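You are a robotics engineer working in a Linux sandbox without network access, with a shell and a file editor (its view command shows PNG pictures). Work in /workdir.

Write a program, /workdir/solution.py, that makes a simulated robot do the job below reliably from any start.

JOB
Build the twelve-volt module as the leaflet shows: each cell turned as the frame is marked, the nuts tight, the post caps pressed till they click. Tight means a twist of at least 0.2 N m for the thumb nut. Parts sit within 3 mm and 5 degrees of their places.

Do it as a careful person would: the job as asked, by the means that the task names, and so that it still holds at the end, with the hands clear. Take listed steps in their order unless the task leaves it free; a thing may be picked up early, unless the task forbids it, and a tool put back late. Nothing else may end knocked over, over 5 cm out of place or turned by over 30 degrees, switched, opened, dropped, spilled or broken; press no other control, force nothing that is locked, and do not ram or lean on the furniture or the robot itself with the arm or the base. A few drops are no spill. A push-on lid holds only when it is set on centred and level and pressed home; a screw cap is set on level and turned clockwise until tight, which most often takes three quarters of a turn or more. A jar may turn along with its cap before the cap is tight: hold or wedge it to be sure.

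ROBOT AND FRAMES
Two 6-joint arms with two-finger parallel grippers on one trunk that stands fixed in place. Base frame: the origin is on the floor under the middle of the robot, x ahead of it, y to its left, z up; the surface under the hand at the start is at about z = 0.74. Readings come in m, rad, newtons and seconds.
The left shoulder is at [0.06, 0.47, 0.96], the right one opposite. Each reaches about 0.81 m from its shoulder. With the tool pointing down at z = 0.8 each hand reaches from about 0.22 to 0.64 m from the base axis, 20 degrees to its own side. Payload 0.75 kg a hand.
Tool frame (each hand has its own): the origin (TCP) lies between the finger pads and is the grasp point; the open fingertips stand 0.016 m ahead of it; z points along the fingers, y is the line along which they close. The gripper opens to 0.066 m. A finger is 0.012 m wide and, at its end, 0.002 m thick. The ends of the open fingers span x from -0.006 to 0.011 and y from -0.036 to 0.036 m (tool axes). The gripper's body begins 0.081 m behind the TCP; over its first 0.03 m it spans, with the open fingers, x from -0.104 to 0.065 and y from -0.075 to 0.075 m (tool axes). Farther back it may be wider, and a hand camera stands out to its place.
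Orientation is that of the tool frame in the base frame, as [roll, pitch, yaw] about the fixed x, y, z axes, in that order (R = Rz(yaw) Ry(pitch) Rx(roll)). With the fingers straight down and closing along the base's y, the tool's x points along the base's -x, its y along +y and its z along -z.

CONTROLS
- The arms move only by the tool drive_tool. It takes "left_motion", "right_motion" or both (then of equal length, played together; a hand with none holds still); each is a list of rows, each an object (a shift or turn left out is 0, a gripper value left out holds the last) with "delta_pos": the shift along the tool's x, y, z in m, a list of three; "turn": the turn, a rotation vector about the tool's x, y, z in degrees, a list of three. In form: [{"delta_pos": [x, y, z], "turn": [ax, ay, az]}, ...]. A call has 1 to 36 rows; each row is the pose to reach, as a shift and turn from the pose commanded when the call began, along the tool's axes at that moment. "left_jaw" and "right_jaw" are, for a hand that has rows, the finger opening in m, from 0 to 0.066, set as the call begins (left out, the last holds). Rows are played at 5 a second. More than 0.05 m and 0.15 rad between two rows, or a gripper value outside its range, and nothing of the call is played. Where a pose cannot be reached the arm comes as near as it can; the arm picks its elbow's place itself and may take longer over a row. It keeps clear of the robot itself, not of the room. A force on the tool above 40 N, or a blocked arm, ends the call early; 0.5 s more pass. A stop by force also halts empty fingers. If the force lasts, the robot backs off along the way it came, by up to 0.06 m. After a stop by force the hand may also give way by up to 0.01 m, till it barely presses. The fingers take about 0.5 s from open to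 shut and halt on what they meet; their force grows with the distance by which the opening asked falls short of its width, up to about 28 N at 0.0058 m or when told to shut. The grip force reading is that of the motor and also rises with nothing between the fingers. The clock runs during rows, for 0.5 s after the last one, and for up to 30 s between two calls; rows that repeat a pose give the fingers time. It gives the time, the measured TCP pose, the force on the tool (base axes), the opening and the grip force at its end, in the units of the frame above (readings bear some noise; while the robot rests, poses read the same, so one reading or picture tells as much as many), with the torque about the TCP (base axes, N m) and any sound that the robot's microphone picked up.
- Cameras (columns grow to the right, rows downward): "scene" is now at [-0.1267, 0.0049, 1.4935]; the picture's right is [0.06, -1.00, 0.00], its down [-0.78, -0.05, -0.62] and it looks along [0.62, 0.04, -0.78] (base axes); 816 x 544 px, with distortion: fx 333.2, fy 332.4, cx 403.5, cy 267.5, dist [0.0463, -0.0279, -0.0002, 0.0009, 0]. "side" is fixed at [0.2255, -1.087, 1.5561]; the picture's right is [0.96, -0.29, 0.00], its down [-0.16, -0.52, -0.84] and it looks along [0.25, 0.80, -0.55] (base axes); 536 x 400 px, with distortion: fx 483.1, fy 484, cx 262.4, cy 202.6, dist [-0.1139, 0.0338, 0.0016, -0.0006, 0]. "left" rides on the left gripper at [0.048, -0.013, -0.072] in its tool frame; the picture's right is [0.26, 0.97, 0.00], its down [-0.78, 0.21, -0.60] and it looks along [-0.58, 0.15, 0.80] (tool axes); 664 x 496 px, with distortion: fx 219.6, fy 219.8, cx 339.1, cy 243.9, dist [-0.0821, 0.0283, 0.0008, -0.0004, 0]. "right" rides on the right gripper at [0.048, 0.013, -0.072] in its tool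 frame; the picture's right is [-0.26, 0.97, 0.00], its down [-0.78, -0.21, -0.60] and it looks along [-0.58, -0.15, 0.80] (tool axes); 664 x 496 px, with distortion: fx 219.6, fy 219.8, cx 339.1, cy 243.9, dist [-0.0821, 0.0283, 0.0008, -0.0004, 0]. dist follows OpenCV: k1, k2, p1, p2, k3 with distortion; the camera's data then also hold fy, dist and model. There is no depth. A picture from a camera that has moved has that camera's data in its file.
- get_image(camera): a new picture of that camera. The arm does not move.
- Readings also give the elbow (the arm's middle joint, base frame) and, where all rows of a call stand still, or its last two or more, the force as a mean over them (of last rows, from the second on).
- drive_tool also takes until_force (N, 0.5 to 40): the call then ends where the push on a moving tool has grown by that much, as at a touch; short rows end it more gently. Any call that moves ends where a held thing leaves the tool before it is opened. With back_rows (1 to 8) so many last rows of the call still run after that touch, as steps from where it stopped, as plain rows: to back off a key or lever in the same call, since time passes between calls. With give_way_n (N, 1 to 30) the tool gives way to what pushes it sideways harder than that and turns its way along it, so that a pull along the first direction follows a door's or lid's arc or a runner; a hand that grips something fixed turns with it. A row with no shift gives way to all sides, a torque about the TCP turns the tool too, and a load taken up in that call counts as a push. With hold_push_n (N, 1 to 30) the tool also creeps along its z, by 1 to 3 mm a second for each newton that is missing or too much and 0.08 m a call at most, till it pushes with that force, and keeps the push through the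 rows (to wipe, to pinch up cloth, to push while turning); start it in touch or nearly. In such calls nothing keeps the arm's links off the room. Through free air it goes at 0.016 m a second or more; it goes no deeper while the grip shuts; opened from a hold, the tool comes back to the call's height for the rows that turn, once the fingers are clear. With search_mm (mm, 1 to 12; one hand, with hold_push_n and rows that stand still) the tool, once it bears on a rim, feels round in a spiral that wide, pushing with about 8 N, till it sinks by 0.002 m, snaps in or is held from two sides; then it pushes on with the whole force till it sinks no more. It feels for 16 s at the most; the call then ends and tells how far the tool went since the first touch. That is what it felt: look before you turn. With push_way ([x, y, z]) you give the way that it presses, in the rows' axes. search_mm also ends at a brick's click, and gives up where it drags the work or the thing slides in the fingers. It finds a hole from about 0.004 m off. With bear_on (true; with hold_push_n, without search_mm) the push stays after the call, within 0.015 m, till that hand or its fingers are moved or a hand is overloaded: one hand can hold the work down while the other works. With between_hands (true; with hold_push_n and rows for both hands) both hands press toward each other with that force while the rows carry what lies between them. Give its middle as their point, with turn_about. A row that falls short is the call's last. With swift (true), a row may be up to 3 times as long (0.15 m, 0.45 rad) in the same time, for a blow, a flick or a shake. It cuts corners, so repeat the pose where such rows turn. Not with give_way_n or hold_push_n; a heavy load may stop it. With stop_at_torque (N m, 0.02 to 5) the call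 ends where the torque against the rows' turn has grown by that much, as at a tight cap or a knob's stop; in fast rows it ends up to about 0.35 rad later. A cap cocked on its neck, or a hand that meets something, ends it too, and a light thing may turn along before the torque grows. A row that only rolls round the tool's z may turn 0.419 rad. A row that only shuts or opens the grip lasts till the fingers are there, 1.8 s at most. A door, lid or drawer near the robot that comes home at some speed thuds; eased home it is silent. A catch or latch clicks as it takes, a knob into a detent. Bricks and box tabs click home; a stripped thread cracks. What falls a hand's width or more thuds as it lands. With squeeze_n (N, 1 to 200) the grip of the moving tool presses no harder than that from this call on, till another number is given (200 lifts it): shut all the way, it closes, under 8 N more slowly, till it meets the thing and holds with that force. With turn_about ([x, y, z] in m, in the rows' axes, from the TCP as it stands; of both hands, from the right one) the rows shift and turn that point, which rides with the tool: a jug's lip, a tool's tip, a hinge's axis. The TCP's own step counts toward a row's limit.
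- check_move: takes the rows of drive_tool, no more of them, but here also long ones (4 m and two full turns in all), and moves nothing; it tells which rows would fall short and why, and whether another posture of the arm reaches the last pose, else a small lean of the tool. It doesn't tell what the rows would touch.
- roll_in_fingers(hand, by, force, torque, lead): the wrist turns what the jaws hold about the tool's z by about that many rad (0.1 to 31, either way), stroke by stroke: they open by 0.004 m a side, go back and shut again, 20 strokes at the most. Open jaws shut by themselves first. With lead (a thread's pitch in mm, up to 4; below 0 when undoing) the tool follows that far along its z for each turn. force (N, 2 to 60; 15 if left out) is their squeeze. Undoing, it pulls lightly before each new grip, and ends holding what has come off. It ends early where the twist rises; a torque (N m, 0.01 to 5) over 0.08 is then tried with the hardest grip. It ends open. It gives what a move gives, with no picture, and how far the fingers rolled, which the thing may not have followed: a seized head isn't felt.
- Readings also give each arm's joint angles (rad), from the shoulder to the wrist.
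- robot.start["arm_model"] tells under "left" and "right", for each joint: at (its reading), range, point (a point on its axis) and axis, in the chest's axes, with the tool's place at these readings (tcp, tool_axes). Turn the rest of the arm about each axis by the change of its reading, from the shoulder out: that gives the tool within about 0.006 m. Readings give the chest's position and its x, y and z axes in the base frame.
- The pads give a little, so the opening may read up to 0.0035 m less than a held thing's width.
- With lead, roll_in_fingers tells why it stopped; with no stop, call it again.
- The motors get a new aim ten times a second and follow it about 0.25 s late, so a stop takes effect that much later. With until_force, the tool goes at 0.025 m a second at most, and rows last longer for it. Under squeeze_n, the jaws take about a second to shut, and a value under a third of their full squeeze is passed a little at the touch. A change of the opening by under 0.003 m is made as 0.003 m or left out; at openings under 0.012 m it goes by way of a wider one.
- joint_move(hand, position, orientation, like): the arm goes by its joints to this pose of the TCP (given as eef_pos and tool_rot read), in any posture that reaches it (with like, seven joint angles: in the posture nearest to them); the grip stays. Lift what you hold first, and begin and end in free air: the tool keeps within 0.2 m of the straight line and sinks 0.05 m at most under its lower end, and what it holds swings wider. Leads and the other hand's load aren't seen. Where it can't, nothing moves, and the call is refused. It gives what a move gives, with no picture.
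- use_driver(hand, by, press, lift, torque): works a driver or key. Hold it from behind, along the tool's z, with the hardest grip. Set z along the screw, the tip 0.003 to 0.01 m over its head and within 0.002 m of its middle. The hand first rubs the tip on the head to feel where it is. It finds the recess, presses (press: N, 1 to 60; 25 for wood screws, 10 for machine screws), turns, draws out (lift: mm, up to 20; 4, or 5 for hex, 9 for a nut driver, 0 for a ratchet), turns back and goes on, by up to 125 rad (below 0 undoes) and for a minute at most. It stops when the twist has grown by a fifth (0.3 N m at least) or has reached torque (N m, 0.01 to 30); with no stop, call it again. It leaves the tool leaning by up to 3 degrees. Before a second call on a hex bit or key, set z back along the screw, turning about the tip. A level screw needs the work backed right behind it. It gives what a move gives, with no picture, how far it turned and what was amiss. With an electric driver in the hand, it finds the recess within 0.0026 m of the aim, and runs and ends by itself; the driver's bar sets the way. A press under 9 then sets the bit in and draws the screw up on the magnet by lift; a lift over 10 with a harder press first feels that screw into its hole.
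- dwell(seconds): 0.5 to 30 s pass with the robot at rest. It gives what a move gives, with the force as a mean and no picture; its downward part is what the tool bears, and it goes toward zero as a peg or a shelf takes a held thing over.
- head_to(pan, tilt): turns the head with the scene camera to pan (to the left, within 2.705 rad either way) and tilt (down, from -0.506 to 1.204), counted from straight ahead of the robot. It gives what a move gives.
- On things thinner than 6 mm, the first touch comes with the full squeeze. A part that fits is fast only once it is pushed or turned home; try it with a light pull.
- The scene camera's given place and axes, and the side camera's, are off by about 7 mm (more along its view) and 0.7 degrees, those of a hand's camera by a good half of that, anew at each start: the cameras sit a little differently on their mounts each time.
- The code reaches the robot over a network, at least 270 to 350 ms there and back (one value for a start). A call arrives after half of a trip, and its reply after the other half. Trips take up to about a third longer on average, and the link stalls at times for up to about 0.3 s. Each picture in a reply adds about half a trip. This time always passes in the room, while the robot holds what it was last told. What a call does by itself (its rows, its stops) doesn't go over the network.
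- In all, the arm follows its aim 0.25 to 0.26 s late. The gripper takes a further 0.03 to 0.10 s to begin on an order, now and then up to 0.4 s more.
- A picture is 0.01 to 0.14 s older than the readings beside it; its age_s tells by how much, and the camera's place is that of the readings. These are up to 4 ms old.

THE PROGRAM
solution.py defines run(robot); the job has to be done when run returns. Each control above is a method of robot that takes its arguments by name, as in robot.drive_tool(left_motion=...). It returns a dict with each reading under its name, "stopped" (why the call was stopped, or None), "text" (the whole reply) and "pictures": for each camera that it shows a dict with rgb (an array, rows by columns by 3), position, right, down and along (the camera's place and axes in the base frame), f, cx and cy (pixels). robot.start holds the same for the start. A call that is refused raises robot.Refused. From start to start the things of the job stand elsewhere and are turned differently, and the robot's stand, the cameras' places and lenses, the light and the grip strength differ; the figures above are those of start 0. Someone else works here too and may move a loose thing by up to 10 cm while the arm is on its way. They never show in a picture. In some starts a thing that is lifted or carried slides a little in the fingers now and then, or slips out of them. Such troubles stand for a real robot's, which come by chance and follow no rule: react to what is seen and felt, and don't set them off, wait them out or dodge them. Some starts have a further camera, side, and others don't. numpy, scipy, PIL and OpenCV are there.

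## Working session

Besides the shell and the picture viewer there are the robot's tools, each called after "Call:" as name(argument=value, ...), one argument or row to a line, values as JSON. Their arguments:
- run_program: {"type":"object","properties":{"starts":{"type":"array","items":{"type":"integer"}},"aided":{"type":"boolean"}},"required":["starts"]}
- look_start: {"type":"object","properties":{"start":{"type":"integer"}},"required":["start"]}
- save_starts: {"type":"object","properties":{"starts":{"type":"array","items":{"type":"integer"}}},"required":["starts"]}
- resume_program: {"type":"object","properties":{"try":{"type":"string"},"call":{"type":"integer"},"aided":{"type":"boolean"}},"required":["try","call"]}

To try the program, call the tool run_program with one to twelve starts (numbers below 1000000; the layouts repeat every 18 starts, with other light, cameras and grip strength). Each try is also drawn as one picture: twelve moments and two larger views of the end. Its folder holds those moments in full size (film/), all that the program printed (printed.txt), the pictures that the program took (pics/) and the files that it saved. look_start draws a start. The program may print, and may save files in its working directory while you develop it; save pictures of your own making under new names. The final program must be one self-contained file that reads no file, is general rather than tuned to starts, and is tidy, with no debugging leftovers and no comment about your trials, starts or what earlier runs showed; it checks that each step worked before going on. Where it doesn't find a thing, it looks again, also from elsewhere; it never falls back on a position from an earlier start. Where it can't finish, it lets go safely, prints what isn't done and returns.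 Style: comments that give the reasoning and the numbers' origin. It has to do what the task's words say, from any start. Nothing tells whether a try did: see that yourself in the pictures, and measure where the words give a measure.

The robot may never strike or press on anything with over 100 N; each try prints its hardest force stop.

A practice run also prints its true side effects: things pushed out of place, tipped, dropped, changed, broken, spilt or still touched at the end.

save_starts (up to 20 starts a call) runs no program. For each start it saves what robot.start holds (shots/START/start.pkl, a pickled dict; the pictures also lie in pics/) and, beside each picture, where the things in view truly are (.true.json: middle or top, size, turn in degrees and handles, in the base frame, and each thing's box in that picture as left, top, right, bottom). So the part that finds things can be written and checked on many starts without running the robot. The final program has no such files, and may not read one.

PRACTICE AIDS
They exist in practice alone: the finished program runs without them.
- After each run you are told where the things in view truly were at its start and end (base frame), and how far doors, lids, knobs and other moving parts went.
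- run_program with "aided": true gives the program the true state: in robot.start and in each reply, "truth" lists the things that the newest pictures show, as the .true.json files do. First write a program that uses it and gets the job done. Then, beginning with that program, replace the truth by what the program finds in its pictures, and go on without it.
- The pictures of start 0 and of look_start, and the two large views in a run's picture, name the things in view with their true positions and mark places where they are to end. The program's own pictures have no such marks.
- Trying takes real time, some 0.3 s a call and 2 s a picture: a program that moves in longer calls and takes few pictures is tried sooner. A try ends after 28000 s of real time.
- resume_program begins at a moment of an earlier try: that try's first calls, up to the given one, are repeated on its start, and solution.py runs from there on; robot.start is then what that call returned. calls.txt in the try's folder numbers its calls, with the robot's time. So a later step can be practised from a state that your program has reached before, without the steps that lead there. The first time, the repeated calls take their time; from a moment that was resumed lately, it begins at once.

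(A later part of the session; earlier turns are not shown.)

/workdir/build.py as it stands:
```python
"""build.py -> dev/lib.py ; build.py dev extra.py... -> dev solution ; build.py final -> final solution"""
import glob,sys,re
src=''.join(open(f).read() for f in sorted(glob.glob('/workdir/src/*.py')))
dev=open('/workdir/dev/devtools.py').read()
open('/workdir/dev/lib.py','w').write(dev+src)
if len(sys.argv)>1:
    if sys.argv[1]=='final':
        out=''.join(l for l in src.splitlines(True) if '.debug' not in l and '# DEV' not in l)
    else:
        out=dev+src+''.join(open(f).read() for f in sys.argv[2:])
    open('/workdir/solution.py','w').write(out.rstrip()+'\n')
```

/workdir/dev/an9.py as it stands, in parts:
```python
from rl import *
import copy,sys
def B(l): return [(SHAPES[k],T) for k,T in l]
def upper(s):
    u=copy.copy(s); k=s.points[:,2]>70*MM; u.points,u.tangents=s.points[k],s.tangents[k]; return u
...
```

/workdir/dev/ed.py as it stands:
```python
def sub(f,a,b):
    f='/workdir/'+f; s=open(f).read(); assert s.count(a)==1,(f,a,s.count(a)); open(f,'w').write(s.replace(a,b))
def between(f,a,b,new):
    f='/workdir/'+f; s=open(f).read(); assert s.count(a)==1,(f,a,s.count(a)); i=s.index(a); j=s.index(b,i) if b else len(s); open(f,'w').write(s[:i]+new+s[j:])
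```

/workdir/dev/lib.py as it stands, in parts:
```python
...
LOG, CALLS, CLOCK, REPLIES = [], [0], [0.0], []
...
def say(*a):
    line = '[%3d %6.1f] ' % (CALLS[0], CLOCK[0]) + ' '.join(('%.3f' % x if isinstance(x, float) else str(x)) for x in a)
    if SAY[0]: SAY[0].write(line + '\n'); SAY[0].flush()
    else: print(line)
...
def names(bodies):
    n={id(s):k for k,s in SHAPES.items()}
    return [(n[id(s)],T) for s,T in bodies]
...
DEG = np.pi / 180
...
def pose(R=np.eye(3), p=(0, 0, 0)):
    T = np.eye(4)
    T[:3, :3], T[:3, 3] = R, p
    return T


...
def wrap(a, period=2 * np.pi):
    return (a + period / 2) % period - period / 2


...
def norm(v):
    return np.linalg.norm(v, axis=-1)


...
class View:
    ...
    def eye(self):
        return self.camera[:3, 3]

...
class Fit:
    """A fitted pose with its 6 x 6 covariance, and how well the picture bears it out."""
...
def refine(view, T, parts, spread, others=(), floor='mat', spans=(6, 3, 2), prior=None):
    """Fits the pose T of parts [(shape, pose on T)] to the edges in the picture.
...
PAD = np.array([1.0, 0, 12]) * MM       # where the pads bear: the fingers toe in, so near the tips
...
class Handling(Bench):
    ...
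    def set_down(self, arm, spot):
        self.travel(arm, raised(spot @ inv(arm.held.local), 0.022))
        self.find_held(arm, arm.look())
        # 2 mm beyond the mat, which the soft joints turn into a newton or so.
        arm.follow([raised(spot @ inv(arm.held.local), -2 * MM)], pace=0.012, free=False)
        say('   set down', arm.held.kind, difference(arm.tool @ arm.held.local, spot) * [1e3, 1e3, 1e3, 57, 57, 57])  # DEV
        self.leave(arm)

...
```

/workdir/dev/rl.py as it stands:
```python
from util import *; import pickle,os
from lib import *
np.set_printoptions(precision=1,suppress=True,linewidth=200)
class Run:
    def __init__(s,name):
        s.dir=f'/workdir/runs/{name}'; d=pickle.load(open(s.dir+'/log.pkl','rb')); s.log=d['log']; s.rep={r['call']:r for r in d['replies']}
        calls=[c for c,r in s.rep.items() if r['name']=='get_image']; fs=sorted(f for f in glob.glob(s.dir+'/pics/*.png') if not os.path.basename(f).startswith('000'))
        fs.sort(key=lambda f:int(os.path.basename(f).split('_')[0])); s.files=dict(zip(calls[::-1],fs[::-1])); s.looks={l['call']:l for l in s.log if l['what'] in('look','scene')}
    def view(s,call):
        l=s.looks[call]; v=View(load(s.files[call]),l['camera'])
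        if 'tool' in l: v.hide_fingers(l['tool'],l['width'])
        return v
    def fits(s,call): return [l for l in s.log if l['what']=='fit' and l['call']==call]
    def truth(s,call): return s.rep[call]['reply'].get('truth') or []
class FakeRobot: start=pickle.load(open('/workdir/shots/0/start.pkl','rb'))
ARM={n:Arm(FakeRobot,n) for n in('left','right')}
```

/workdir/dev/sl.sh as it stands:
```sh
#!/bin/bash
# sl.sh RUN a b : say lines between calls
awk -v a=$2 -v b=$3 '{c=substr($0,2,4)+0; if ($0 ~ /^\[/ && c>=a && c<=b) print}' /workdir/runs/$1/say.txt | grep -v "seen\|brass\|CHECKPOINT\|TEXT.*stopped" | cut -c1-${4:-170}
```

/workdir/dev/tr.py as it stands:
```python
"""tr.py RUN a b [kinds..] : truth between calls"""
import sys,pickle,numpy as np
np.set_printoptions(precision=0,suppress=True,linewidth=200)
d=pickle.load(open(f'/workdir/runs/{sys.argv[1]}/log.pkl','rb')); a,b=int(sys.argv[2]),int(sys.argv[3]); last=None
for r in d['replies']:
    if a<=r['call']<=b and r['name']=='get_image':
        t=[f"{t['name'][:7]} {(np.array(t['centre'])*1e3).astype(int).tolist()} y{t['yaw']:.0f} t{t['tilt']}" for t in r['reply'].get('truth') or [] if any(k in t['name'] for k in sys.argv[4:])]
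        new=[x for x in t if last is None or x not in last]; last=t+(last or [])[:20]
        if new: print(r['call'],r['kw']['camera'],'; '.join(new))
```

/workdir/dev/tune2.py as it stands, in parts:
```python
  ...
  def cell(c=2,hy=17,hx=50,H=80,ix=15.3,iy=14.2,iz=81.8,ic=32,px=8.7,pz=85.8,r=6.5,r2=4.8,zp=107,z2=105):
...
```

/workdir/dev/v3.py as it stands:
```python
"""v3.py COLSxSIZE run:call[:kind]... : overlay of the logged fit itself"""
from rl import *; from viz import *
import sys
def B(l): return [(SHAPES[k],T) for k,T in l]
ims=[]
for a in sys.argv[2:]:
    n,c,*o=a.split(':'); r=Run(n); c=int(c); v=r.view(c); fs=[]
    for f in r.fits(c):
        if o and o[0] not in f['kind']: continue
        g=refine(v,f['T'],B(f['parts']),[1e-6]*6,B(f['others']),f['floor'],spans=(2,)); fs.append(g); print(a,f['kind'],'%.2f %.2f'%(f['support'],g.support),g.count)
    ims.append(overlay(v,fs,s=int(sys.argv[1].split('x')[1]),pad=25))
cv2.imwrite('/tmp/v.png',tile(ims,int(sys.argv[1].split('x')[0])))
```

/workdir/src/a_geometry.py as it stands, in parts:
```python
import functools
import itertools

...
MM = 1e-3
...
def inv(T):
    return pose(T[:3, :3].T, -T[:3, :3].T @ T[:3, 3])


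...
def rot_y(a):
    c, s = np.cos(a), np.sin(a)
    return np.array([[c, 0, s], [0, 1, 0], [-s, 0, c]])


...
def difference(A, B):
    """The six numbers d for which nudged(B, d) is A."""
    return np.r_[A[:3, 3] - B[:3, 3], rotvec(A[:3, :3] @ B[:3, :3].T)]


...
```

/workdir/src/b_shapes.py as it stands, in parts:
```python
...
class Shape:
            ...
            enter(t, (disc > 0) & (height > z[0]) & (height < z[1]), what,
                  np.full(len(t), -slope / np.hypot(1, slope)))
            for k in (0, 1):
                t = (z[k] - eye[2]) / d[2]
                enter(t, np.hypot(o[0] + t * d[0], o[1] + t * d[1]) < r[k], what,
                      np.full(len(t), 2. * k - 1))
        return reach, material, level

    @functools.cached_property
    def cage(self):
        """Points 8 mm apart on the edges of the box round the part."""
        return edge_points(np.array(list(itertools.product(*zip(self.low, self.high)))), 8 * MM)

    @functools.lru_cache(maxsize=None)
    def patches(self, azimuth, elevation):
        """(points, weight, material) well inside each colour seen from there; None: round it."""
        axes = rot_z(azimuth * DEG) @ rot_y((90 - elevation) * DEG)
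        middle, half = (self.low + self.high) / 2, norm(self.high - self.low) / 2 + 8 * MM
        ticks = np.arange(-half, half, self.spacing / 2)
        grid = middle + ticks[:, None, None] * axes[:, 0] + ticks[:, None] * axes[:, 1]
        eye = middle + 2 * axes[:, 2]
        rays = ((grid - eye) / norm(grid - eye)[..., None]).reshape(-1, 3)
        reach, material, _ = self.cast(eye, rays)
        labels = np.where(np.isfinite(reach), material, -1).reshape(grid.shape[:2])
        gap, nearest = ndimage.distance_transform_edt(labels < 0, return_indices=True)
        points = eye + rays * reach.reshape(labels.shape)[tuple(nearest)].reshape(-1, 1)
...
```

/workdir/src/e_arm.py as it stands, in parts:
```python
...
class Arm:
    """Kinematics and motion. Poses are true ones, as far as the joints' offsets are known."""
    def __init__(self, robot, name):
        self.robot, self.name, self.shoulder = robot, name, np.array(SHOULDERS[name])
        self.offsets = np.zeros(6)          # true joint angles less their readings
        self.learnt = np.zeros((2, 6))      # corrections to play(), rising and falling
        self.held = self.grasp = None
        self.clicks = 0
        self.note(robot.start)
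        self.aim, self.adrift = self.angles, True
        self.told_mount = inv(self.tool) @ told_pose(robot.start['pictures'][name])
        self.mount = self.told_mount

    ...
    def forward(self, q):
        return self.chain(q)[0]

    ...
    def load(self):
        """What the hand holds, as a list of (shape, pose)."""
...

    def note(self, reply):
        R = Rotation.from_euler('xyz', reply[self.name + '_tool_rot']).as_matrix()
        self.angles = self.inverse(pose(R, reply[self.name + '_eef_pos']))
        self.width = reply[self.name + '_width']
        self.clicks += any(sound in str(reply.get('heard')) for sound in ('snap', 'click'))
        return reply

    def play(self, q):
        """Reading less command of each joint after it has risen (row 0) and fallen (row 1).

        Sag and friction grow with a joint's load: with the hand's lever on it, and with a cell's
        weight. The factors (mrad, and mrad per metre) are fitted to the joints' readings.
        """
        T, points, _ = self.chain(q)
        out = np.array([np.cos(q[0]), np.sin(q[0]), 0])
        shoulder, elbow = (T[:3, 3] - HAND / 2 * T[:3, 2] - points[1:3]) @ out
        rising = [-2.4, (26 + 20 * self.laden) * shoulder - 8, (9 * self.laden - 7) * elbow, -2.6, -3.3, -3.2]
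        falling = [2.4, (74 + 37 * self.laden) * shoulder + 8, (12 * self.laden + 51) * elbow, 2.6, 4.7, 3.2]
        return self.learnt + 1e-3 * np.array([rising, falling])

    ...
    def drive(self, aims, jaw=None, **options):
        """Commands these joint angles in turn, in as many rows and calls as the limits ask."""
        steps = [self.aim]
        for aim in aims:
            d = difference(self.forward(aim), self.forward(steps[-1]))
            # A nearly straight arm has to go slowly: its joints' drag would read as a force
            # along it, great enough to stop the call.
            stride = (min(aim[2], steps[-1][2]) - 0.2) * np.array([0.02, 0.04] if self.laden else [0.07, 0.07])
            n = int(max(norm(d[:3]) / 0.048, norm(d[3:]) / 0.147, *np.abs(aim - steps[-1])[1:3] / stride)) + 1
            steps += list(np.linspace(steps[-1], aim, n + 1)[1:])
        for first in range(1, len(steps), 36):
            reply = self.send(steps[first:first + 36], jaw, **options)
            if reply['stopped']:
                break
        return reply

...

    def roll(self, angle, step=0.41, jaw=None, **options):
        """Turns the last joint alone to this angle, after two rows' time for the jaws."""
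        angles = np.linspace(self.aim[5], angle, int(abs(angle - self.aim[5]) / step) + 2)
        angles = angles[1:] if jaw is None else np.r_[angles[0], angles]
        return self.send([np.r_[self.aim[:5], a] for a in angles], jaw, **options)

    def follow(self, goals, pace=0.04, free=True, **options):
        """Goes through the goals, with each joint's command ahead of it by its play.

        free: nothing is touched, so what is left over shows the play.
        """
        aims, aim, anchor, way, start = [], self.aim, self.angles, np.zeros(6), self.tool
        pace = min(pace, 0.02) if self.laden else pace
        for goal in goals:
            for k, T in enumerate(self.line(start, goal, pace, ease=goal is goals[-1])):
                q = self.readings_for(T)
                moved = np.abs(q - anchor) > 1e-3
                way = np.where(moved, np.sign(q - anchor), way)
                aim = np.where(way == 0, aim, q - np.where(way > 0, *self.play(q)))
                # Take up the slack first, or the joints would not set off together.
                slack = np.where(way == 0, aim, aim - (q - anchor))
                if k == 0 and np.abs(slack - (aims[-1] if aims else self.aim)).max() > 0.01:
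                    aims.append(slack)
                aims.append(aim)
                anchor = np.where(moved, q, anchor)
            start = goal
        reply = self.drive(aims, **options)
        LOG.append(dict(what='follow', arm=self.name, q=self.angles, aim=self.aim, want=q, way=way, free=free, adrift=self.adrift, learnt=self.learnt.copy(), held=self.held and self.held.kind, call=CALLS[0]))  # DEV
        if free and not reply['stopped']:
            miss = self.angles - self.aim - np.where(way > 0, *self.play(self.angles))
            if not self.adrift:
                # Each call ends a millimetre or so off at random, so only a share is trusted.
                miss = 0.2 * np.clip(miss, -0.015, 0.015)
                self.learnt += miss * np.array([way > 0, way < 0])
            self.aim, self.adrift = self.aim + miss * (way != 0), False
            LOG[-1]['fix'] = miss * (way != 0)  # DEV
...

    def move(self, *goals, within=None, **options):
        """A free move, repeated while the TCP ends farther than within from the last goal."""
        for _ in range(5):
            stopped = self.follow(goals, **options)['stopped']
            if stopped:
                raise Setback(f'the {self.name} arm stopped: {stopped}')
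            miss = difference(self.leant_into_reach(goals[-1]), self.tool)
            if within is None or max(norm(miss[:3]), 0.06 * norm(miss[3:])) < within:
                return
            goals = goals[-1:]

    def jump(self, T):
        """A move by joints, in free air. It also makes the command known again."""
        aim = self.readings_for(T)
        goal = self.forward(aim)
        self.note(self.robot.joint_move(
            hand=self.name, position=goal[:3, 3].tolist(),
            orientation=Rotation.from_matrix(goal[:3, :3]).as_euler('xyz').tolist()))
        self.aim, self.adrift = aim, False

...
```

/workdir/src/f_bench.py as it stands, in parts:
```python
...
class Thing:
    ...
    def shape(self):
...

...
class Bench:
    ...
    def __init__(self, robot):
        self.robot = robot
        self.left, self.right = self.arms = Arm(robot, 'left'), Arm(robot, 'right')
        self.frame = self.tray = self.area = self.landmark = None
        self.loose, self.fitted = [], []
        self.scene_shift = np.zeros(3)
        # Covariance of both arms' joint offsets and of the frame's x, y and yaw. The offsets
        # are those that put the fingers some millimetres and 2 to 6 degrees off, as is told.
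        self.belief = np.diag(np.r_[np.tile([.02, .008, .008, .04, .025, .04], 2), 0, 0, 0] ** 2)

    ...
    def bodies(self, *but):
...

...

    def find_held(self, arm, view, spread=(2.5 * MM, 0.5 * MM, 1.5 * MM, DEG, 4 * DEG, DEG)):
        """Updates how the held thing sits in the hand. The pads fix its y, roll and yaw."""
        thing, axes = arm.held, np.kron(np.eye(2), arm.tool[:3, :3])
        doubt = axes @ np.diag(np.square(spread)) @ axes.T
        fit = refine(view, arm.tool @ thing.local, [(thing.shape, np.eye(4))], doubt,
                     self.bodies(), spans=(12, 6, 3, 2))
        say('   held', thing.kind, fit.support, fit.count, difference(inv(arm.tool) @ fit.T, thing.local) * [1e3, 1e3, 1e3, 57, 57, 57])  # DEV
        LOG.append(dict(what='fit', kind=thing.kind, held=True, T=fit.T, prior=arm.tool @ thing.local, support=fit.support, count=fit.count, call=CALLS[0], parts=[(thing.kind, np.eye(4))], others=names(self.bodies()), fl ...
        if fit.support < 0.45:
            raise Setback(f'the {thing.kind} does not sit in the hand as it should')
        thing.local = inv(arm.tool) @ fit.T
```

```bash
cd /workdir/dev; ./sl.sh 023_start2 30 135 170 | grep -v "learn\|direct\|held\|at grasp\|shut\|set down"| cut -c1-200; python3 tr.py 023_start2 1 135 module cell post; ./sl.sh 023_start10 30 175 170 | grep  "slide\|drag\|carry\|draw\|lag\|SETB\|take"; cat t6.py; python3 build.py 2>/dev/null; python3 t7.py
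```

```text
[ 31   62.7] offsets [-12.98   0.94  -0.15  27.73  -3.67 -37.1 ] [ 11.57   1.29   1.59 -43.99   5.82  24.79] [3.22 3.73 6.59 3.93 5.24 9.15 3.24 3.97 6.42 3.39 4.59 8.86 
[ 31   62.7] shift [4.84 9.78 0.  ]
[ 31   62.7] slide [562.39 -86.16 740.37] -> [435. 170. 740.] 29 ['cell', 'cell', 'red cap', 'black cap', 'red cap', 'black cap']
[ 31   62.7] draw cell left 0 [483.31 127.97 740.  ] -> [460. 140. 740.]
[ 38   77.2]    drawn [ 2.67 -1.65 -0.59 -0.34 -0.87 -0.14]
[ 41   82.3] slide [562.39 -86.16 740.37] -> [435. 170. 740.] 29 ['cell', 'red cap', 'black cap', 'cell', 'red cap', 'black cap']
[ 41   82.3] carry cell left 0 [524.99 212.12 740.  ] -> [540. 320. 740.]
[ 53  103.0] slide [562.39 -86.16 740.37] -> [435. 170. 740.] 29 ['red cap', 'black cap', 'cell', 'red cap', 'black cap']
[ 53  103.0] carry red cap left 15 [402.79 -54.81 740.  ] -> [320. 360. 740.]
[ 64  128.1] slide [562.39 -86.16 740.37] -> [435. 170. 740.] 29 ['black cap', 'cell', 'black cap']
[ 64  128.1] carry black cap left 35 [ 387.94 -145.22  740.  ] -> [360. 400. 740.]
[ 76  156.5] slide [562.39 -86.16 740.37] -> [435. 170. 740.] 29 ['cell']
[ 76  156.5] carry cell left 0 [462.67 138.35 740.  ] -> [320. 260. 740.]
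[ 88  183.8] slide [562.39 -86.16 740.37] -> [435. 170. 740.] 29 []
[ 88  183.8] drag right 25 [435.    27.69 740.  ]
[ 96  203.9] STOPPED drive_tool stopped in row 22 (right hand): the force on the tool passed its limit at 40 N (the readings are from after the stop); the commanded pose 
[ 96  203.9]    lag [-17.58 112.46   4.43   2.72  -0.51   3.31] 0.011
[ 97  204.9]    lag [-17.56 112.55   4.25   2.57  -0.49   3.23] 0.011
[100  208.4]    spot 0.030 0.602 0.856 418 [ 7.71 -0.5   0.9   0.33  0.57  0.55]
[100  208.4] slide [460.1  -86.86 740.85] -> [435. 170. 740.] 19 []
[100  208.4] drag left 50 [437.79 141.46 740.  ]
[110  234.8]    lag [12.9  16.38  2.44 -0.11 -0.71  3.46] 0.011
[111  235.8]    lag [12.9  16.08  2.45 -0.04 -0.73  3.44] 0.011
[114  239.2] slide [425.64 125.53 739.84] -> [435. 180. 740.] 5 []
[114  239.2] drag left 0 [435. 180. 740.]
[121  252.7]    lag [10.72 14.16  2.49  0.74 -0.4   1.16] 0.011
[123  255.6]    lag [ -9.16 -17.47   2.34  -0.38  -0.62   0.3 ] 0.011
[126  259.7] SETBACK Setback('neither hand gets at the red-post cell')
[134  273.2] SETBACK Setback('neither hand gets at the red-post cell')
[135  273.2] SETBACK Setback('neither hand gets at the red-post cell')
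4 scene module  [564, -86, 762] y-100 t0; red-pos [638, 117, 793] y-77 t0; two-stu [487, 130, 790] y54 t0; two-stu [530, 215, 790] y-83 t0; black-p [735, 224, 793] y-92 t0; red pos [404, -54, 753] y-64 t0; black p [388, -145, 753] y-83 t0
43 left two-stu [463, 140, 790] y54 t0
49 left two-stu [540, 323, 812] y-105 t1
55 left two-stu [540, 323, 790] y-105 t0
61 left red pos [322, 360, 774] y26 t0
66 left red pos [320, 359, 753] y27 t0
73 left black p [360, 400, 776] y-128 t1
78 left black p [357, 400, 753] y-128 t0
84 left two-stu [320, 261, 812] y0 t1
91 right two-stu [319, 260, 790] y0 t0
100 right module  [461, -87, 762] y-103 t0
114 left module  [429, 125, 762] y-106 t0
126 left module  [446, 198, 762] y-107 t0
[ 31   63.5] slide [541.15 -96.25 740.39] -> [420. 160. 740.] 29 ['cell', 'red cap', 'black cap', 'red cap', 'black cap']
[ 31   63.5] carry cell left 0 [521.45 288.44 740.  ] -> [500. 320. 740.]
[ 43   84.0] slide [541.15 -96.25 740.39] -> [420. 160. 740.] 29 ['red cap', 'black cap', 'red cap', 'black cap']
[ 43   84.0] carry red cap left 35 [ 377.08 -158.57  740.  ] -> [320. 360. 740.]
[ 55  112.0] slide [541.15 -96.25 740.39] -> [420. 160. 740.] 29 ['black cap', 'black cap']
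[ 55  112.0] carry black cap left 15 [364.37 -77.44 740.  ] -> [360. 400. 740.]
[ 66  138.9] slide [541.15 -96.25 740.39] -> [420. 160. 740.] 29 []
[ 66  138.9] drag right 15 [420.    17.64 740.  ]
[ 73  156.0]    lag [-19.86 106.91   4.86   2.68   0.     2.84] 0.011
[ 74  157.1]    lag [-18.85 108.13   4.69   2.54  -0.21   2.86] 0.011
[ 77  160.8] slide [442.85 -92.04 740.23] -> [390. 170. 740.] 19 []
[ 77  160.8] drag right 0 [428.17 -19.25 740.  ]
[ 85  176.6]    lag [-17.11  20.11   3.24   1.84   0.4    2.  ] 0.011
[ 87  179.8]    lag [-3.49 -0.45  4.04  1.69  0.71  2.37] 0.011
[ 90  183.6] slide [431.91 -19.17 739.75] -> [390. 170. 740.] 14 []
[ 90  183.6] drag left 15 [390. 170. 740.]
[103  218.4]    lag [ 6.95 10.53  1.81  0.45  0.02  1.41] 0.011
[105  221.1]    lag [ 0.91 -1.54  1.43  0.59 -0.46  1.18] 0.011
[108  224.7] carry cell left 0 [499.98 320.13 740.  ] -> [500. 440. 740.]
[120  255.1] draw cell left 25 [648.83 169.79 740.  ] -> [540. 280. 740.]
[128  276.5]    drawn [-0.9   1.25  0.47 -0.23 -0.25 -0.28]
[131  280.8] SETBACK Setback('neither hand gets at the red-post cell')
[139  305.9] carry cell left 0 [534.63 283.12 740.  ] -> [360. 460. 740.]
[152  344.3] draw red-post cell left 45 [631.55  58.07 740.  ] -> [540. 260. 740.]
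[161  370.5]    drawn [ 0.07 -4.49 -0.4  -0.6  -0.52 -0.47]
[164  374.8] take red-post cell [540.07 255.51 740.  ]
from t3 import *; import lib
class R:
    def __init__(s,st): s.start=st
def world(s,cls=None):
    st=pickle.load(open(f'../shots/{s}/start.pkl','rb')); b=(cls or Handling)(R(st)); T=[Thing(*tpose(t)) for t in truth(s)]
    b.frame=[t for t in T if t.kind=='frame'][0]; b.loose=[t for t in T if t.kind!='frame']
    N=np.array([t.place for t in T if t.kind=='nut']); y=[yaw_of(t.T) for t in T if t.kind=='nut'][0]
    b.tray=Thing('tray',upright(*N.mean(0)[:2],TABLE,wrap(y,np.pi/2)))
    b.area=mat_area(View(st['pictures']['scene']))
    return b
def pitch(g): return np.degrees(np.arccos(-g.local[2,2]))
if __name__=='__main__':
  for s in range(18):
    b=world(s); t0=time.time(); o=''
    for t in b.things(b.tray):
        G=[(a.name[0],b.plan_grasp(a,t)) for a in b.arms]; G=[(n,g) for n,g in G if g]
        o+=' %s:%s'%(t.kind[0]+('c' if 'cap' in t.kind else ''),'/'.join('%s%d%s'%(n,pitch(g)+.5,'' if abs(g.cost-pitch(g))<1 else '+%d'%(g.cost-pitch(g)+.5)) for n,g in G) or 'NONE(%.2f,%.2f,%d)'%(*t.place[:2],yaw_of(t.T)/DEG))
    print(s,'%.1fs'%(time.time()-t0),o)Traceback (most recent call last):
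  File "/workdir/dev/t7.py", line 16, in <module>
    b.slide_frame(); b.fetch(kind); t=b.left.held; b.left.held=None; t.local=seat; t.T=b.frame.T@seat; b.fitted.append(t); out[-1]='|' if kind in CELLS else ''
    ~~~~~~~~~~~~~^^
  File "/workdir/dev/lib.py", line 1678, in slide_frame
    self.bring_near(blocking[0], np.concatenate([apply(T, self.frame.shape.cage) for T in way]))
    ~~~~~~~~~~~~~~~^^^^^^^^^^^^^^^^^^^^^^^^^^^^^^^^^^^^^^^^^^^^^^^^^^^^^^^^^^^^^^^^^^^^^^^^^^^^^
  File "/workdir/dev/lib.py", line 1570, in bring_near
    action()
    ~~~~~~^^
  File "/workdir/dev/lib.py", line 1492, in carry
    self.set_down(arm, spot)
    ~~~~~~~~~~~~~^^^^^^^^^^^
TypeError: Dry.set_down() missing 1 required positional argument: 'grasp'
```

```bash
cd /workdir/dev; ./sl.sh 023_start7 108 136 170 | cut -c1-200; ./sl.sh 023_start4 236 250 170 | cut -c1-200; python3 tr.py 023_start4 236 250 sleeved two-st post; grep -h brass ../runs/023*/say.txt | cut -c14- | head -50 | paste - - 
```

```text
[108  228.4]    at grasp red-post cell [-0.53 -1.19  0.59  0.09 -0.39 -0.32]
[109  229.9]    shut 0.034 32.700
[111  241.1]    drawn [-0.21  0.4   0.76  0.02 -0.18  0.16]
[114  245.2] take red-post cell [539.79 300.4  740.  ]
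[116  248.1]    direct red-post cell 0.970 164 [ 1.03 -0.86  0.47  0.19  0.1   0.38]
[118  250.2]    direct red-post cell 0.994 161 [-0.27  0.23  0.02  0.06 -0.1  -0.04]
[121  254.9]    at grasp red-post cell [ 0.62 -0.2   0.89 -0.08 -0.39  0.1 ]
[122  256.3]    shut 0.034 33.000
[124  261.1]    direct frame 0.166 320 [ 1.    1.11 -0.56  0.82 -0.2  -0.33]
[124  261.1]    spot 0.030 0.404 0.172 262 [-14.35   0.55   3.5   -0.31   0.06 -10.87]
[124  261.1]    spot 0.140 0.425 0.228 298 [-20.31 -28.88  -3.92   0.61  -0.02 -14.13]
[124  261.1]    spot 0.140 0.351 0.133 165 [ 51.61  74.89   0.28  -0.13  -0.23 -53.08]
[124  261.1]    spot 0.140 0.308 0.097 93 [-133.32   17.21    0.6     0.13    0.21 -178.12]
[124  261.1]    spot 0.140 0.153 0.105 219 [-49.97 129.53  -3.09  -0.05  -0.66 178.1 ]
[127  271.4]    held red-post cell 0.952 145 [-0.12 -0.23  4.69  0.09  0.79  0.  ]
[128  273.4]    set down red-post cell [0.74 0.31 0.89 0.03 0.16 0.11]
[237  493.8]    at grasp link [ 0.04 -0.38  0.15  0.01  0.11 -0.09]
[238  495.2]    shut 0.018 22.500
[240  500.3]    direct frame 0.642 609 [-0.86 -0.46  0.96 -0.09  0.12 -0.13]
[240  500.3]    held link 0.886 79 [ 0.53 -0.2   2.18  0.56  2.21 -0.15]
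[240  500.3]    focus 0.638 196 [-0.04  0.32  0.37]
[240  500.3]    line up [-0.02  0.47 18.14  1.92  0.76  0.26]
[242  502.6]    direct frame 0.660 559 [ 0.23 -0.55 -0.48 -0.07  0.02 -0.02]
[242  502.6]    held link 0.873 79 [-0.04 -0.02 -0.1   0.39  0.2  -0.14]
[242  502.6]    focus 0.621 177 [-0.28  0.47  0.46]
[242  502.6]    line up [ 0.48  0.91 -0.65  0.19  0.4  -0.09]
[244  504.7]    direct frame 0.639 568 [ 0.22 -0.99 -0.36 -0.18  0.02 -0.04]
[244  504.7]    held link 0.823 79 [ 0.19 -0.07 -0.31  0.22 -0.02 -0.02]
[244  504.7]    line up [ 0.03  0.69  0.29 -0.07  0.12 -0.09]
[245  507.2]    in 14.499 [-0.9, 0.4, 18.7] 0.018
[246  516.5] STOPPED drive_tool stopped in row 2 (left hand): it sank and bears again, or is held from two sides; the commanded pose is now the measured one
[246  516.5]    searched 8.406
[247  517.9]    down 7.183 [-2.7, 1.9, 15.6] 0.018
[247  517.9] SETBACK Setback('the link does not go down on its seat')
[249  522.7]    held link 0.543 81 [ 0.19  1.29  1.56 -0.59  4.78 -4.05]
[250  524.9]    set down link [ 3.84 -2.07  0.28 -0.37 -0.61 -0.21]
240 left red-pos [403, 240, 802] y-77 t0; two-stu [413, 196, 799] y103 t0; two-stu [423, 152, 799] y-77 t0; black-p [434, 106, 802] y103 t0; sleeved [648, -405, 747] y-122 t0; sleeved [388, 166, 879] y103 t2; sleeved [441, 224, 842] y-77 t0; red pos [325, 359, 753] y-76 t0; black p [384, 359, 753] y-75 t0
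242 left sleeved [388, 167, 860] y103 t0
244 left sleeved [388, 166, 861] y103 t1
249 left two-stu [413, 197, 799] y103 t0; two-stu [423, 151, 799] y-77 t0; sleeved [347, 417, 776] y165 t15; sleeved [440, 226, 842] y-77 t0
   brass red-post cell [0.06 0.06 0.05 0.6 ]	   brass black-post cell [0.02 0.51 0.02]
   brass red-post cell []	   brass black-post cell []
   brass red-post cell [0.05 0.05 0.06 0.76]	   brass black-post cell [0.03 0.03 0.5 ]
   brass red-post cell [0.06 0.06 0.07 0.76]	   brass black-post cell [0.03 0.04 0.45]
   brass red-post cell [0.06 0.08 0.6  0.07]	   brass black-post cell [0.04 0.4  0.05]
   brass red-post cell [0.07 0.08 0.68 0.08]	   brass black-post cell [0.04 0.05 0.42]
   brass red-post cell [0.07 0.07 0.08]	   brass black-post cell [0.4  0.05]
   brass red-post cell [0.05 0.04 0.78 0.06]	   brass black-post cell [0.03 0.03 0.54]
   brass red-post cell [0.06 0.06 0.05 0.58]	   brass black-post cell [0.04 0.03 0.63]
   brass red-post cell [0.04 0.02 0.02 0.77]	   brass black-post cell [0.02 0.7  0.01]
   brass red-post cell [0.04 0.73 0.02 0.02]	   brass black-post cell [0.02 0.73 0.02]
   brass red-post cell [0.04 0.69 0.02 0.02]	   brass black-post cell [0.02 0.72 0.02]
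   brass red-post cell [0.04 0.02 0.73 0.02]	   brass black-post cell [0.02 0.71 0.01]
   brass red-post cell [0.04 0.02 0.72 0.02]	   brass black-post cell [0.02 0.7  0.01]
   brass red-post cell [0.04 0.02 0.7  0.02]	   brass black-post cell [0.02 0.71 0.01]
   brass red-post cell [0.04 0.02 0.74 0.02]	   brass black-post cell [0.02 0.7  0.01]
   brass red-post cell [0.04 0.73 0.03 0.02]	   brass black-post cell [0.02 0.73 0.02]
   brass red-post cell [0.05 0.08 0.05 0.64]	   brass black-post cell [0.03 0.4  0.03]
   brass red-post cell [0.05 0.69 0.04 0.05]	   brass black-post cell [0.01 0.02 0.55]
   brass red-post cell []	   brass black-post cell []
   brass red-post cell []	   brass black-post cell []
   brass red-post cell []	   brass black-post cell []
   brass red-post cell [0.06 0.04 0.65 0.05]	   brass black-post cell [0.02 0.04 0.58]
   brass red-post cell [0.03 0.63 0.05 0.03]	   brass black-post cell [0.02 0.02 0.45]
   brass red-post cell [0.05 0.05 0.05 0.62]	   brass black-post cell [0.02 0.27 0.03]
```

```bash
cd /workdir/dev; python3 tr.py 023_start7 1 150 module red-post; ./sl.sh 023_start7 30 150 | grep "drag\|lag\|frame\|line up"; python3 v3.py 2x1 023_start7:124:frame; python3 - <<'E'
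from rl import *
r=Run('023_start7'); import shutil; a=cv2.imread('/tmp/v.png'); print(a.shape)
E
```

```text
4 scene module  [532, 33, 762] y-96 t0; red-pos [672, 207, 793] y-109 t0
76 left module  [426, 173, 762] y-98 t0
116 left red-pos [531, 307, 793] y-128 t0
124 left module  [392, 102, 762] y-99 t0; red-pos [436, 242, 864] y-97 t1
127 left red-pos [568, 449, 809] y-104 t1
137 scene red-pos [569, 448, 793] y-104 t0
149 left module  [383, 178, 762] y-99 t0
[ 64  123.6] drag left 30 [435. 170. 740.]
[ 66  129.7]    direct frame 0.737 350 [ 1.56 -1.29  0.37  0.48  0.11  0.58]
[ 68  131.7]    direct frame 0.654 301 [-0.05  0.11  0.03 -0.   -0.58 -0.29]
[ 69  135.0]    at grasp frame [ 1.63  0.51 -1.07  0.01  0.    0.28]
[ 71  141.8]    lag [ 4.89  5.94  4.41  0.15 -0.34  1.15] 0.011
[ 73  144.5]    lag [ 4.8   2.79  3.83 -0.16 -0.6   1.36] 0.011
[ 76  148.2]    direct frame 0.729 354 [ 2.99 -1.    0.11  0.13 -0.26  0.05]
[124  261.1]    direct frame 0.166 320 [ 1.    1.11 -0.56  0.82 -0.2  -0.33]
[137  286.3] drag left 0 [390. 170. 740.]
[139  296.1]    direct frame 0.418 397 [ 0.03  0.39 -0.56  0.54 -0.08 -0.81]
[141  298.4]    direct frame 0.639 316 [-0.48  0.15  0.14  0.12 -1.2  -0.21]
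[142  301.5]    at grasp frame [ 0.69 -0.26  0.65 -0.23  0.17  0.26]
[144  305.2]    lag [ 8.43 12.78  1.34  0.88 -0.14  1.02] 0.011
[146  308.0]    lag [ 0.02 -3.09  1.06  0.4  -0.18  0.98] 0.011
[149  311.7]    direct frame 0.822 411 [ 1.26 -0.69 -0.57  0.3   0.22 -0.16]
023_start7:124:frame frame 0.23 0.23 300
(214, 772, 3)
```

View /tmp/v.png

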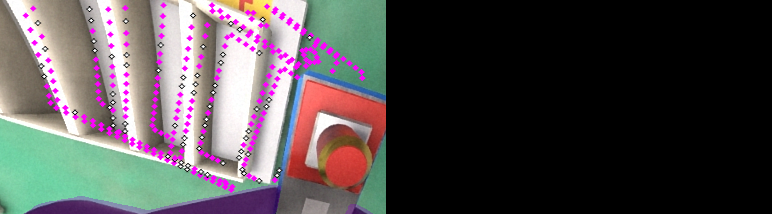

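```bash
cd /workdir/dev; cat > an11.py <<'E'
from rl import *
import re,sys
for d in sorted(glob.glob(f'/workdir/runs/{sys.argv[1]}*'),key=lambda d:int(d.split('start')[-1])):
    n=d.split('/')[-1]; r=Run(n); L=open(d+'/say.txt').read().split('\n'); seq=[]; out=[]; g=0
    for l in L:
        m=re.match(r'\[ *(\d+) +[\d.]+\] +(.*)',l)
        if not m: continue
        c,t=int(m.group(1)),m.group(2)
        if 'torque grew' in t and t.startswith('STOP'): seq.append('|')
        elif t.startswith('turn') and seq: seq.append('%d'%(float(t.split()[2])*100)); g=t.split()[4][:2]
        elif t.startswith('tight'):
            cc=min(k for k in r.looks if k>c); T=r.truth(cc); P=r.looks[cc]['tool'][:3,3]
            nut=min([x for x in T if 'thumb' in x['name']],key=lambda x:norm(np.array(x['centre'])-P)); cell=min([x for x in T if 'cell' in x['name']],key=lambda x:norm(np.array(x['centre'])-P))
            out.append('  %4.0f z%d run%d: %s'%(wrap((nut['yaw']-cell['yaw'])*DEG,np.pi)/DEG,nut['centre'][2]*1e3+.5,float(t.split()[1])*100,' '.join(seq))); seq=[]
    print(n,g); print('\n'.join(out))
E
python3 an11.py 023; cat nut3.py | head -40
```

```text
023_start1 28
   -19 z846 run8: | -40 21 19 14 1 19 32 40
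   -12 z846 run7: | -25 15 27 28 37
   -17 z846 run6: | -25 15 20 15 13 35
   -16 z846 run4: | -30 15 18 7 25 37
   -14 z846 run4: | -16 18 24 28 34
    -3 z846 run5: | -16 24 38
023_start2 0

023_start3 32
   -46 z846 run5: | -40 23 13 15 33
   -41 z846 run6: | -18 26 31 32 34
   -45 z846 run4: | -31 14 28 37
   -45 z846 run2: | -22 23 25 28
     7 z849 run4: | 2 -7 -2 -1 0 -2 -2 13 38
023_start4 22
    17 z846 run4: | -25 15 16 14 1 15 36
    22 z846 run5: | -4 13 11 8 23 40
    15 z846 run4: | -20 30 14 14 16 0 22 32
    17 z846 run7: | -20 9 2 11 23 28 31 40
    16 z846 run8: | -7 17 10 13 6 18 28 39
     8 z846 run7: | -35 24 27 23 22 17 15 9 23 35
023_start5 22
    62 z846 run6: | -32 2 14 28 43
    37 z846 run7: | -32 37
    85 z846 run4: | -20 18 14 6 17 13 15 20 31
    -4 z846 run6: | -17 11 26 33
   -19 z846 run5: | -24 18 13 12 4 16 32
    -4 z846 run6: | -27 32 34
023_start6 33
   -65 z846 run4: | -22 38
023_start7 33
   -10 z846 run4: | -19 13 10 21 41
   -10 z846 run3: | -35 8 25 40
    -5 z846 run4: | -11 17 20 28 33
   -13 z846 run5: | -22 8 19 28 32
    -1 z846 run3: | -23 28 38
     7 z846 run4: | -31 33
023_start8 20
    60 z846 run7: | -16 8 11 21 28 31 32 24 21 21 17 18 10 10 25 35
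    22 z846 run8: | -32 13 9 13 24 36
    25 z846 run5: | -24 10 5 20 39
    21 z846 run5: | -27 15 3 20 31 40
    39 z846 run4: | -9 28 24 20 20 15 14 6 7 21 33
    38 z846 run5: | -28 31 32
023_start9 31
   -67 z846 run5: | -32 37
   -51 z846 run6: | -32 15 15 8 21 39
   -65 z846 run6: | -17 20 27 23 23 15 15 23 31 35
   -42 z846 run6: | -32 23 37
     9 z846 run10: | -30 34 41
   -46 z847 run7: | -16 9 13 11 12 12 15 11 19 16 20 16 20 23 36
023_start10 0

023_start11 29
    11 z846 run4: | -6 31
    14 z846 run6: | -36 30 33
    23 z846 run5: | -39 11 22 27 30 39
    17 z846 run5: | -33 31 28 20 14 20 32
    19 z846 run5: | -32 22 17 8 19 35
    24 z846 run6: | -31 18 11 24 37
023_start12 23
   -29 z846 run4: | -25 32
   -30 z846 run5: | -31 25 22 19 16 12 7 3 19 32
   -29 z846 run5: | -21 27 24 17 18 13 6 1 18 32
   -32 z846 run5: | -23 30 25 16 15 9 7 1 18 28 39
   -29 z846 run1: | -33 25 23 26 18 9 8 7 14 30
   -12 z846 run7: | -27 7 21 33 34
from rl import *; from viz import *
data=pickle.load(open('/tmp/nutdata.pkl','rb')); ims=[]
import sys
C=eval(sys.argv[1])
for k in (0,2,4,8,13,20):
    n,c,F,T=data[k]; v=Run(n).view(c); a=np.linspace(0,6.283,37)
    mid=v.project(apply(T,[[0,0,.012]]))[0].round().astype(int); s=7; h=36
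    im=cv2.resize(v.rgb[mid[1]-h:mid[1]+h,mid[0]-h:mid[0]+h,::-1],None,fx=s,fy=s,interpolation=cv2.INTER_CUBIC)
    im=np.uint8(255*(im/255.)**.7)
    for (r,z),col in zip(C,((0,0,255),(0,255,0),(255,0,0),(0,255,255),(255,0,255))):
        for p in v.project(apply(T,np.c_[r*np.cos(a),r*np.sin(a),z+0*a]*1e-3)):
            cv2.circle(im,tuple(np.round(((p-mid+h+.5)*s-.5)*8).astype(int)),10,col,-1,cv2.LINE_AA,3)
    ims.append(im)
cv2.imwrite('/tmp/v.png',tile(ims,3))
```

```bash
cd /workdir/dev; cp -r ../src /tmp/src_ctx5; cat > /tmp/e1.py <<'E'
from ed import *
f='src/e_arm.py'
sub(f,"""        self.learnt = np.zeros((2, 6))      # corrections to play(), rising and falling
        self.held = self.grasp = None
        self.clicks = 0
        self.note(robot.start)
        self.aim, self.adrift = self.angles, True
""","""        self.held = self.grasp = self.partner = None
        self.clicked = False
        self.note(robot.start)
        self.lose_track()
""")
sub(f,"""        self.clicks += any(sound in str(reply.get('heard')) for sound in ('snap', 'click'))
        return reply
""","""        self.clicked |= any(sound in str(reply.get('heard')) for sound in ('snap', 'click'))
        return reply

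    def lose_track(self):
        \"\"\"The robot has set the command itself: about where the hand is, less its sag.\"\"\"
        self.aim, self.adrift = self.angles - 0.75 * self.play(self.angles).mean(0), True

    def regain_track(self):
        \"\"\"In free air: makes the command known again, since all rows count from it.\"\"\"
        if self.adrift:
            self.jump(self.forward(self.aim + self.offsets))
""")
sub(f,"return self.learnt + 1e-3 * np.array([rising, falling])","return 1e-3 * np.array([rising, falling])")
between(f,"""        if reply['stopped']:
            # The robot now commands the measured pose.""","    def roll(","""        if reply['stopped'] or 'hold_push_n' in options:
            self.lose_track()
        if reply['stopped']:
            self.partner.note(reply)
            self.partner.lose_track()
        return reply

""")
between(f,"    def follow(self","        aims, aim, anchor","""    def follow(self, goals, pace=0.04, **options):
        \"\"\"Goes through the goals, with each joint's command ahead of it by its play.\"\"\"
""")
between(f,"        reply = self.drive(aims, **options)\n        LOG","    def move(","""        reply = self.drive(aims, **options)  # DEV
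        LOG.append(dict(what='follow', arm=self.name, q=self.angles, aim=self.aim, want=q, way=way, adrift=self.adrift, held=self.held and self.held.kind, call=CALLS[0]))  # DEV
        return reply  # DEV
        return self.drive(aims, **options)

""")
sub(f,'''        """A free move, repeated while the TCP ends farther than within from the last goal."""''','''        """A free move, repeated while the TCP ends farther than within from the last goal.

        Each call ends about 0.7 mm off along each axis, at random.
        """''')
sub(f,'''"""A move by joints, in free air. It also makes the command known again."""''','''"""A move by joints, in free air."""''')
E
python3 /tmp/e1.py; sed -i 's/, free=False//' ../src/*.py; grep -n "free=" ../src/*.py; python3 - <<'E'
import pickle
d=pickle.load(open('/workdir/runs/023_start6/log.pkl','rb'))
for r in d['replies'][:12]:
    if r['name']=='joint_move': print(r['reply']['time'], r['reply']['text'][:300].replace('\n',' | ')); k=r['reply'].keys()
print(k)
E
```

```text
../src/e_arm.py:179:    def follow(self, goals, pace=0.04, free=True, **options):
../src/e_arm.py:200:        LOG.append(dict(what='follow', arm=self.name, q=self.angles, aim=self.aim, want=q, way=way, free=free, adrift=self.adrift, learnt=self.learnt.copy(), held=self.held and self.held.kind, call=CALLS[0]))  # DEV
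2.5 time: 2.5 | left_eef_pos: [0.2514, 0.5499, 1.0467] | left_tool_rot: [-3.135, -0.019, -3.141] | left_force: [5.9, 1.8, 3.6] | left_moment: [-0.03, 0.25, 0.01] | left_width: 0.066 | left_gripper_force: 0.2 | left_joint angles: [-0.396, -0.489, 0.0, 2.08, 0.0, 1.571, -0.396] | left_elbow: [-0.0211, 0.436, 1.2531] | righ
4.8 time: 4.8 | left_eef_pos: [0.2509, 0.5502, 1.046] | left_tool_rot: [-3.133, -0.021, -3.14] | left_force: [5.5, 1.6, 4.1] | left_moment: [-0.11, 0.26, 0.04] | left_width: 0.066 | left_gripper_force: 0.0 | left_joint angles: [-0.396, -0.489, 0.0, 2.084, 0.0, 1.571, -0.396] | left_elbow: [-0.0219, 0.436, 1.2529] | right
12.3 time: 12.3 | left_eef_pos: [0.3568, 0.3037, 0.9465] | left_tool_rot: [3.136, -0.19, -3.138] | left_force: [-6.9, 2.9, -1.3] | left_moment: [0.07, 0.11, -0.04] | left_width: 0.066 | left_gripper_force: 0.1 | left_joint angles: [0.464, 0.117, 0.0, 1.822, 0.082, 1.375, 0.443] | left_elbow: [0.144, 0.4281, 1.251] | right
dict_keys(['stopped', 'text', 'time', 'left_eef_pos', 'left_tool_rot', 'left_force', 'left_moment', 'left_width', 'left_gripper_force', 'left_joint angles', 'left_elbow', 'right_eef_pos', 'right_tool_rot', 'right_force', 'right_moment', 'right_width', 'right_gripper_force', 'right_joint angles', 'right_elbow', 'chest position', 'chest axes', 'head pan, tilt', 'truth', 'pictures'])Traceback (most recent call last):
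  File "/tmp/e1.py", line 1, in <module>
    from ed import *
ModuleNotFoundError: No module named 'ed'
```

```bash
cd /workdir/dev; python3 - <<'E'
s=open('/tmp/e1.py').read()
s=s.replace("""reply = self.drive(aims, **options)  # DEV""","reply = self.drive(aims, **options)").replace("""        return reply  # DEV
        return self.drive(aims, **options)
""","        return reply\n")
open('/tmp/e1.py','w').write(s)
E
export PYTHONPATH=/workdir/dev; python3 /tmp/e1.py; cat > /tmp/e2.py <<'E'
from ed import *
f='src/b_shapes.py'
sub(f,"""    @functools.cached_property
    def cage(self):""","""    @functools.cached_property
    def crown(self):
        \"\"\"The part with its upper edges alone. From the hand, a held cell's sides are seen so
        nearly edge on that their lower edges would be matched with whatever lies beyond.\"\"\"
        crown, upper = copy.copy(self), self.points[:, 2] > min(70 * MM, self.high[2] - 30 * MM)
        crown.points, crown.tangents = self.points[upper], self.tangents[upper]
        return crown

    @functools.cached_property
    def cage(self):""")
sub('src/a_geometry.py',"import functools\n","import copy\nimport functools\n")
f='src/f_bench.py'
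sub(f,"""        self.left, self.right = self.arms = Arm(robot, 'left'), Arm(robot, 'right')
""","""        self.left, self.right = self.arms = Arm(robot, 'left'), Arm(robot, 'right')
        self.left.partner, self.right.partner = self.right, self.left
""")
between(f,"    def find_held(",None,'''    def find_held(self, arm, view):
        """Updates how the held thing sits in the hand; returns whether the picture shows it."""
        thing, tool = arm.held, arm.tool
        # The pads fix its y, roll and yaw; along them it can slide, and pitch about them.
        sway = np.kron(np.eye(2), tool[:3, :3])
        sway[:3, 3:] = np.cross(tool[:3, :3].T, tool[:3, :3] @ (thing.local[:3, 3] - PAD)).T
        doubt = sway @ np.diag(np.r_[2.5 * MM, 0.5 * MM, 2.5 * MM, 0.7 * DEG, 4 * DEG, 0.7 * DEG] ** 2) @ sway.T
        best = Fit(None)
        for slide, pitch in itertools.product((0, 7 * MM), np.array([0, 12, -12, 26, -26]) * DEG):
            start = tool @ pose(rot_y(pitch), PAD + [0, 0, slide]) @ pose(p=-PAD) @ thing.local
            fit = refine(view, start, [(thing.shape.crown, np.eye(4))], doubt, self.bodies(), spans=(12, 6, 3, 2),
                         prior=start if slide or pitch else tool @ arm.gripped)
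            best = fit if fit.support > best.support + 0.05 else best
            if best.support > 0.7:
                break
        say('   held', thing.kind, best.support, best.count, best.support and difference(inv(tool) @ best.T, thing.local) * [1e3, 1e3, 1e3, 57, 57, 57])  # DEV
        LOG.append(dict(what='fit', kind=thing.kind, held=True, T=best.T, prior=tool @ thing.local, support=best.support, count=best.count, call=CALLS[0], parts=[(thing.kind, np.eye(4))], others=names(self.bodies()), floor='mat'))  # DEV
        if best.support > 0.55:
            thing.local = inv(tool) @ best.T
        return best.support > 0.55


''')
E
python3 /tmp/e2.py; sed -n 150,225p ../src/e_arm.py
```

```text
        steps = [self.aim]
        for aim in aims:
            d = difference(self.forward(aim), self.forward(steps[-1]))
            # A nearly straight arm has to go slowly: its joints' drag would read as a force
            # along it, great enough to stop the call.
            stride = (min(aim[2], steps[-1][2]) - 0.2) * np.array([0.02, 0.04] if self.laden else [0.07, 0.07])
            n = int(max(norm(d[:3]) / 0.048, norm(d[3:]) / 0.147, *np.abs(aim - steps[-1])[1:3] / stride)) + 1
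            steps += list(np.linspace(steps[-1], aim, n + 1)[1:])
        for first in range(1, len(steps), 36):
            reply = self.send(steps[first:first + 36], jaw, **options)
            if reply['stopped']:
                break
        return reply

    def send(self, aims, jaw=None, **options):
        """One call, with a row for each of these sets of joint angles."""
        back = inv(self.forward(self.aim))
        rows = [{'delta_pos': M[:3, 3].round(7).tolist(), 'turn': (rotvec(M[:3, :3]) / DEG).round(5).tolist()}
                for M in (back @ self.forward(aim) for aim in aims)]
        if jaw is not None:
            options[self.name + '_jaw'] = float(np.clip(jaw, 0, 0.066))
        reply = self.note(self.robot.drive_tool(**{self.name + '_motion': rows}, **options))
        self.aim = aims[-1]
        if reply['stopped'] or 'hold_push_n' in options:
            self.lose_track()
        if reply['stopped']:
            self.partner.note(reply)
            self.partner.lose_track()
        return reply

    def roll(self, angle, step=0.41, jaw=None, **options):
        """Turns the last joint alone to this angle, after two rows' time for the jaws."""
        angles = np.linspace(self.aim[5], angle, int(abs(angle - self.aim[5]) / step) + 2)
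        angles = angles[1:] if jaw is None else np.r_[angles[0], angles]
        return self.send([np.r_[self.aim[:5], a] for a in angles], jaw, **options)

    def follow(self, goals, pace=0.04, **options):
        """Goes through the goals, with each joint's command ahead of it by its play."""
        aims, aim, anchor, way, start = [], self.aim, self.angles, np.zeros(6), self.tool
        pace = min(pace, 0.02) if self.laden else pace
        for goal in goals:
            for k, T in enumerate(self.line(start, goal, pace, ease=goal is goals[-1])):
                q = self.readings_for(T)
                moved = np.abs(q - anchor) > 1e-3
                way = np.where(moved, np.sign(q - anchor), way)
                aim = np.where(way == 0, aim, q - np.where(way > 0, *self.play(q)))
                # Take up the slack first, or the joints would not set off together.
                slack = np.where(way == 0, aim, aim - (q - anchor))
                if k == 0 and np.abs(slack - (aims[-1] if aims else self.aim)).max() > 0.01:
                    aims.append(slack)
                aims.append(aim)
                anchor = np.where(moved, q, anchor)
            start = goal
        reply = self.drive(aims, **options)
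        LOG.append(dict(what='follow', arm=self.name, q=self.angles, aim=self.aim, want=q, way=way, adrift=self.adrift, held=self.held and self.held.kind, call=CALLS[0]))  # DEV
        return reply

    def move(self, *goals, within=None, **options):
        """A free move, repeated while the TCP ends farther than within from the last goal.

        Each call ends about 0.7 mm off along each axis, at random.
        """
        for _ in range(5):
            stopped = self.follow(goals, **options)['stopped']
            if stopped:
                raise Setback(f'the {self.name} arm stopped: {stopped}')
            miss = difference(self.leant_into_reach(goals[-1]), self.tool)
            if within is None or max(norm(miss[:3]), 0.06 * norm(miss[3:])) < within:
                return
            goals = goals[-1:]

    def jump(self, T):
        """A move by joints, in free air."""
        aim = self.readings_for(T)
        goal = self.forward(aim)
        self.note(self.robot.joint_move(
```

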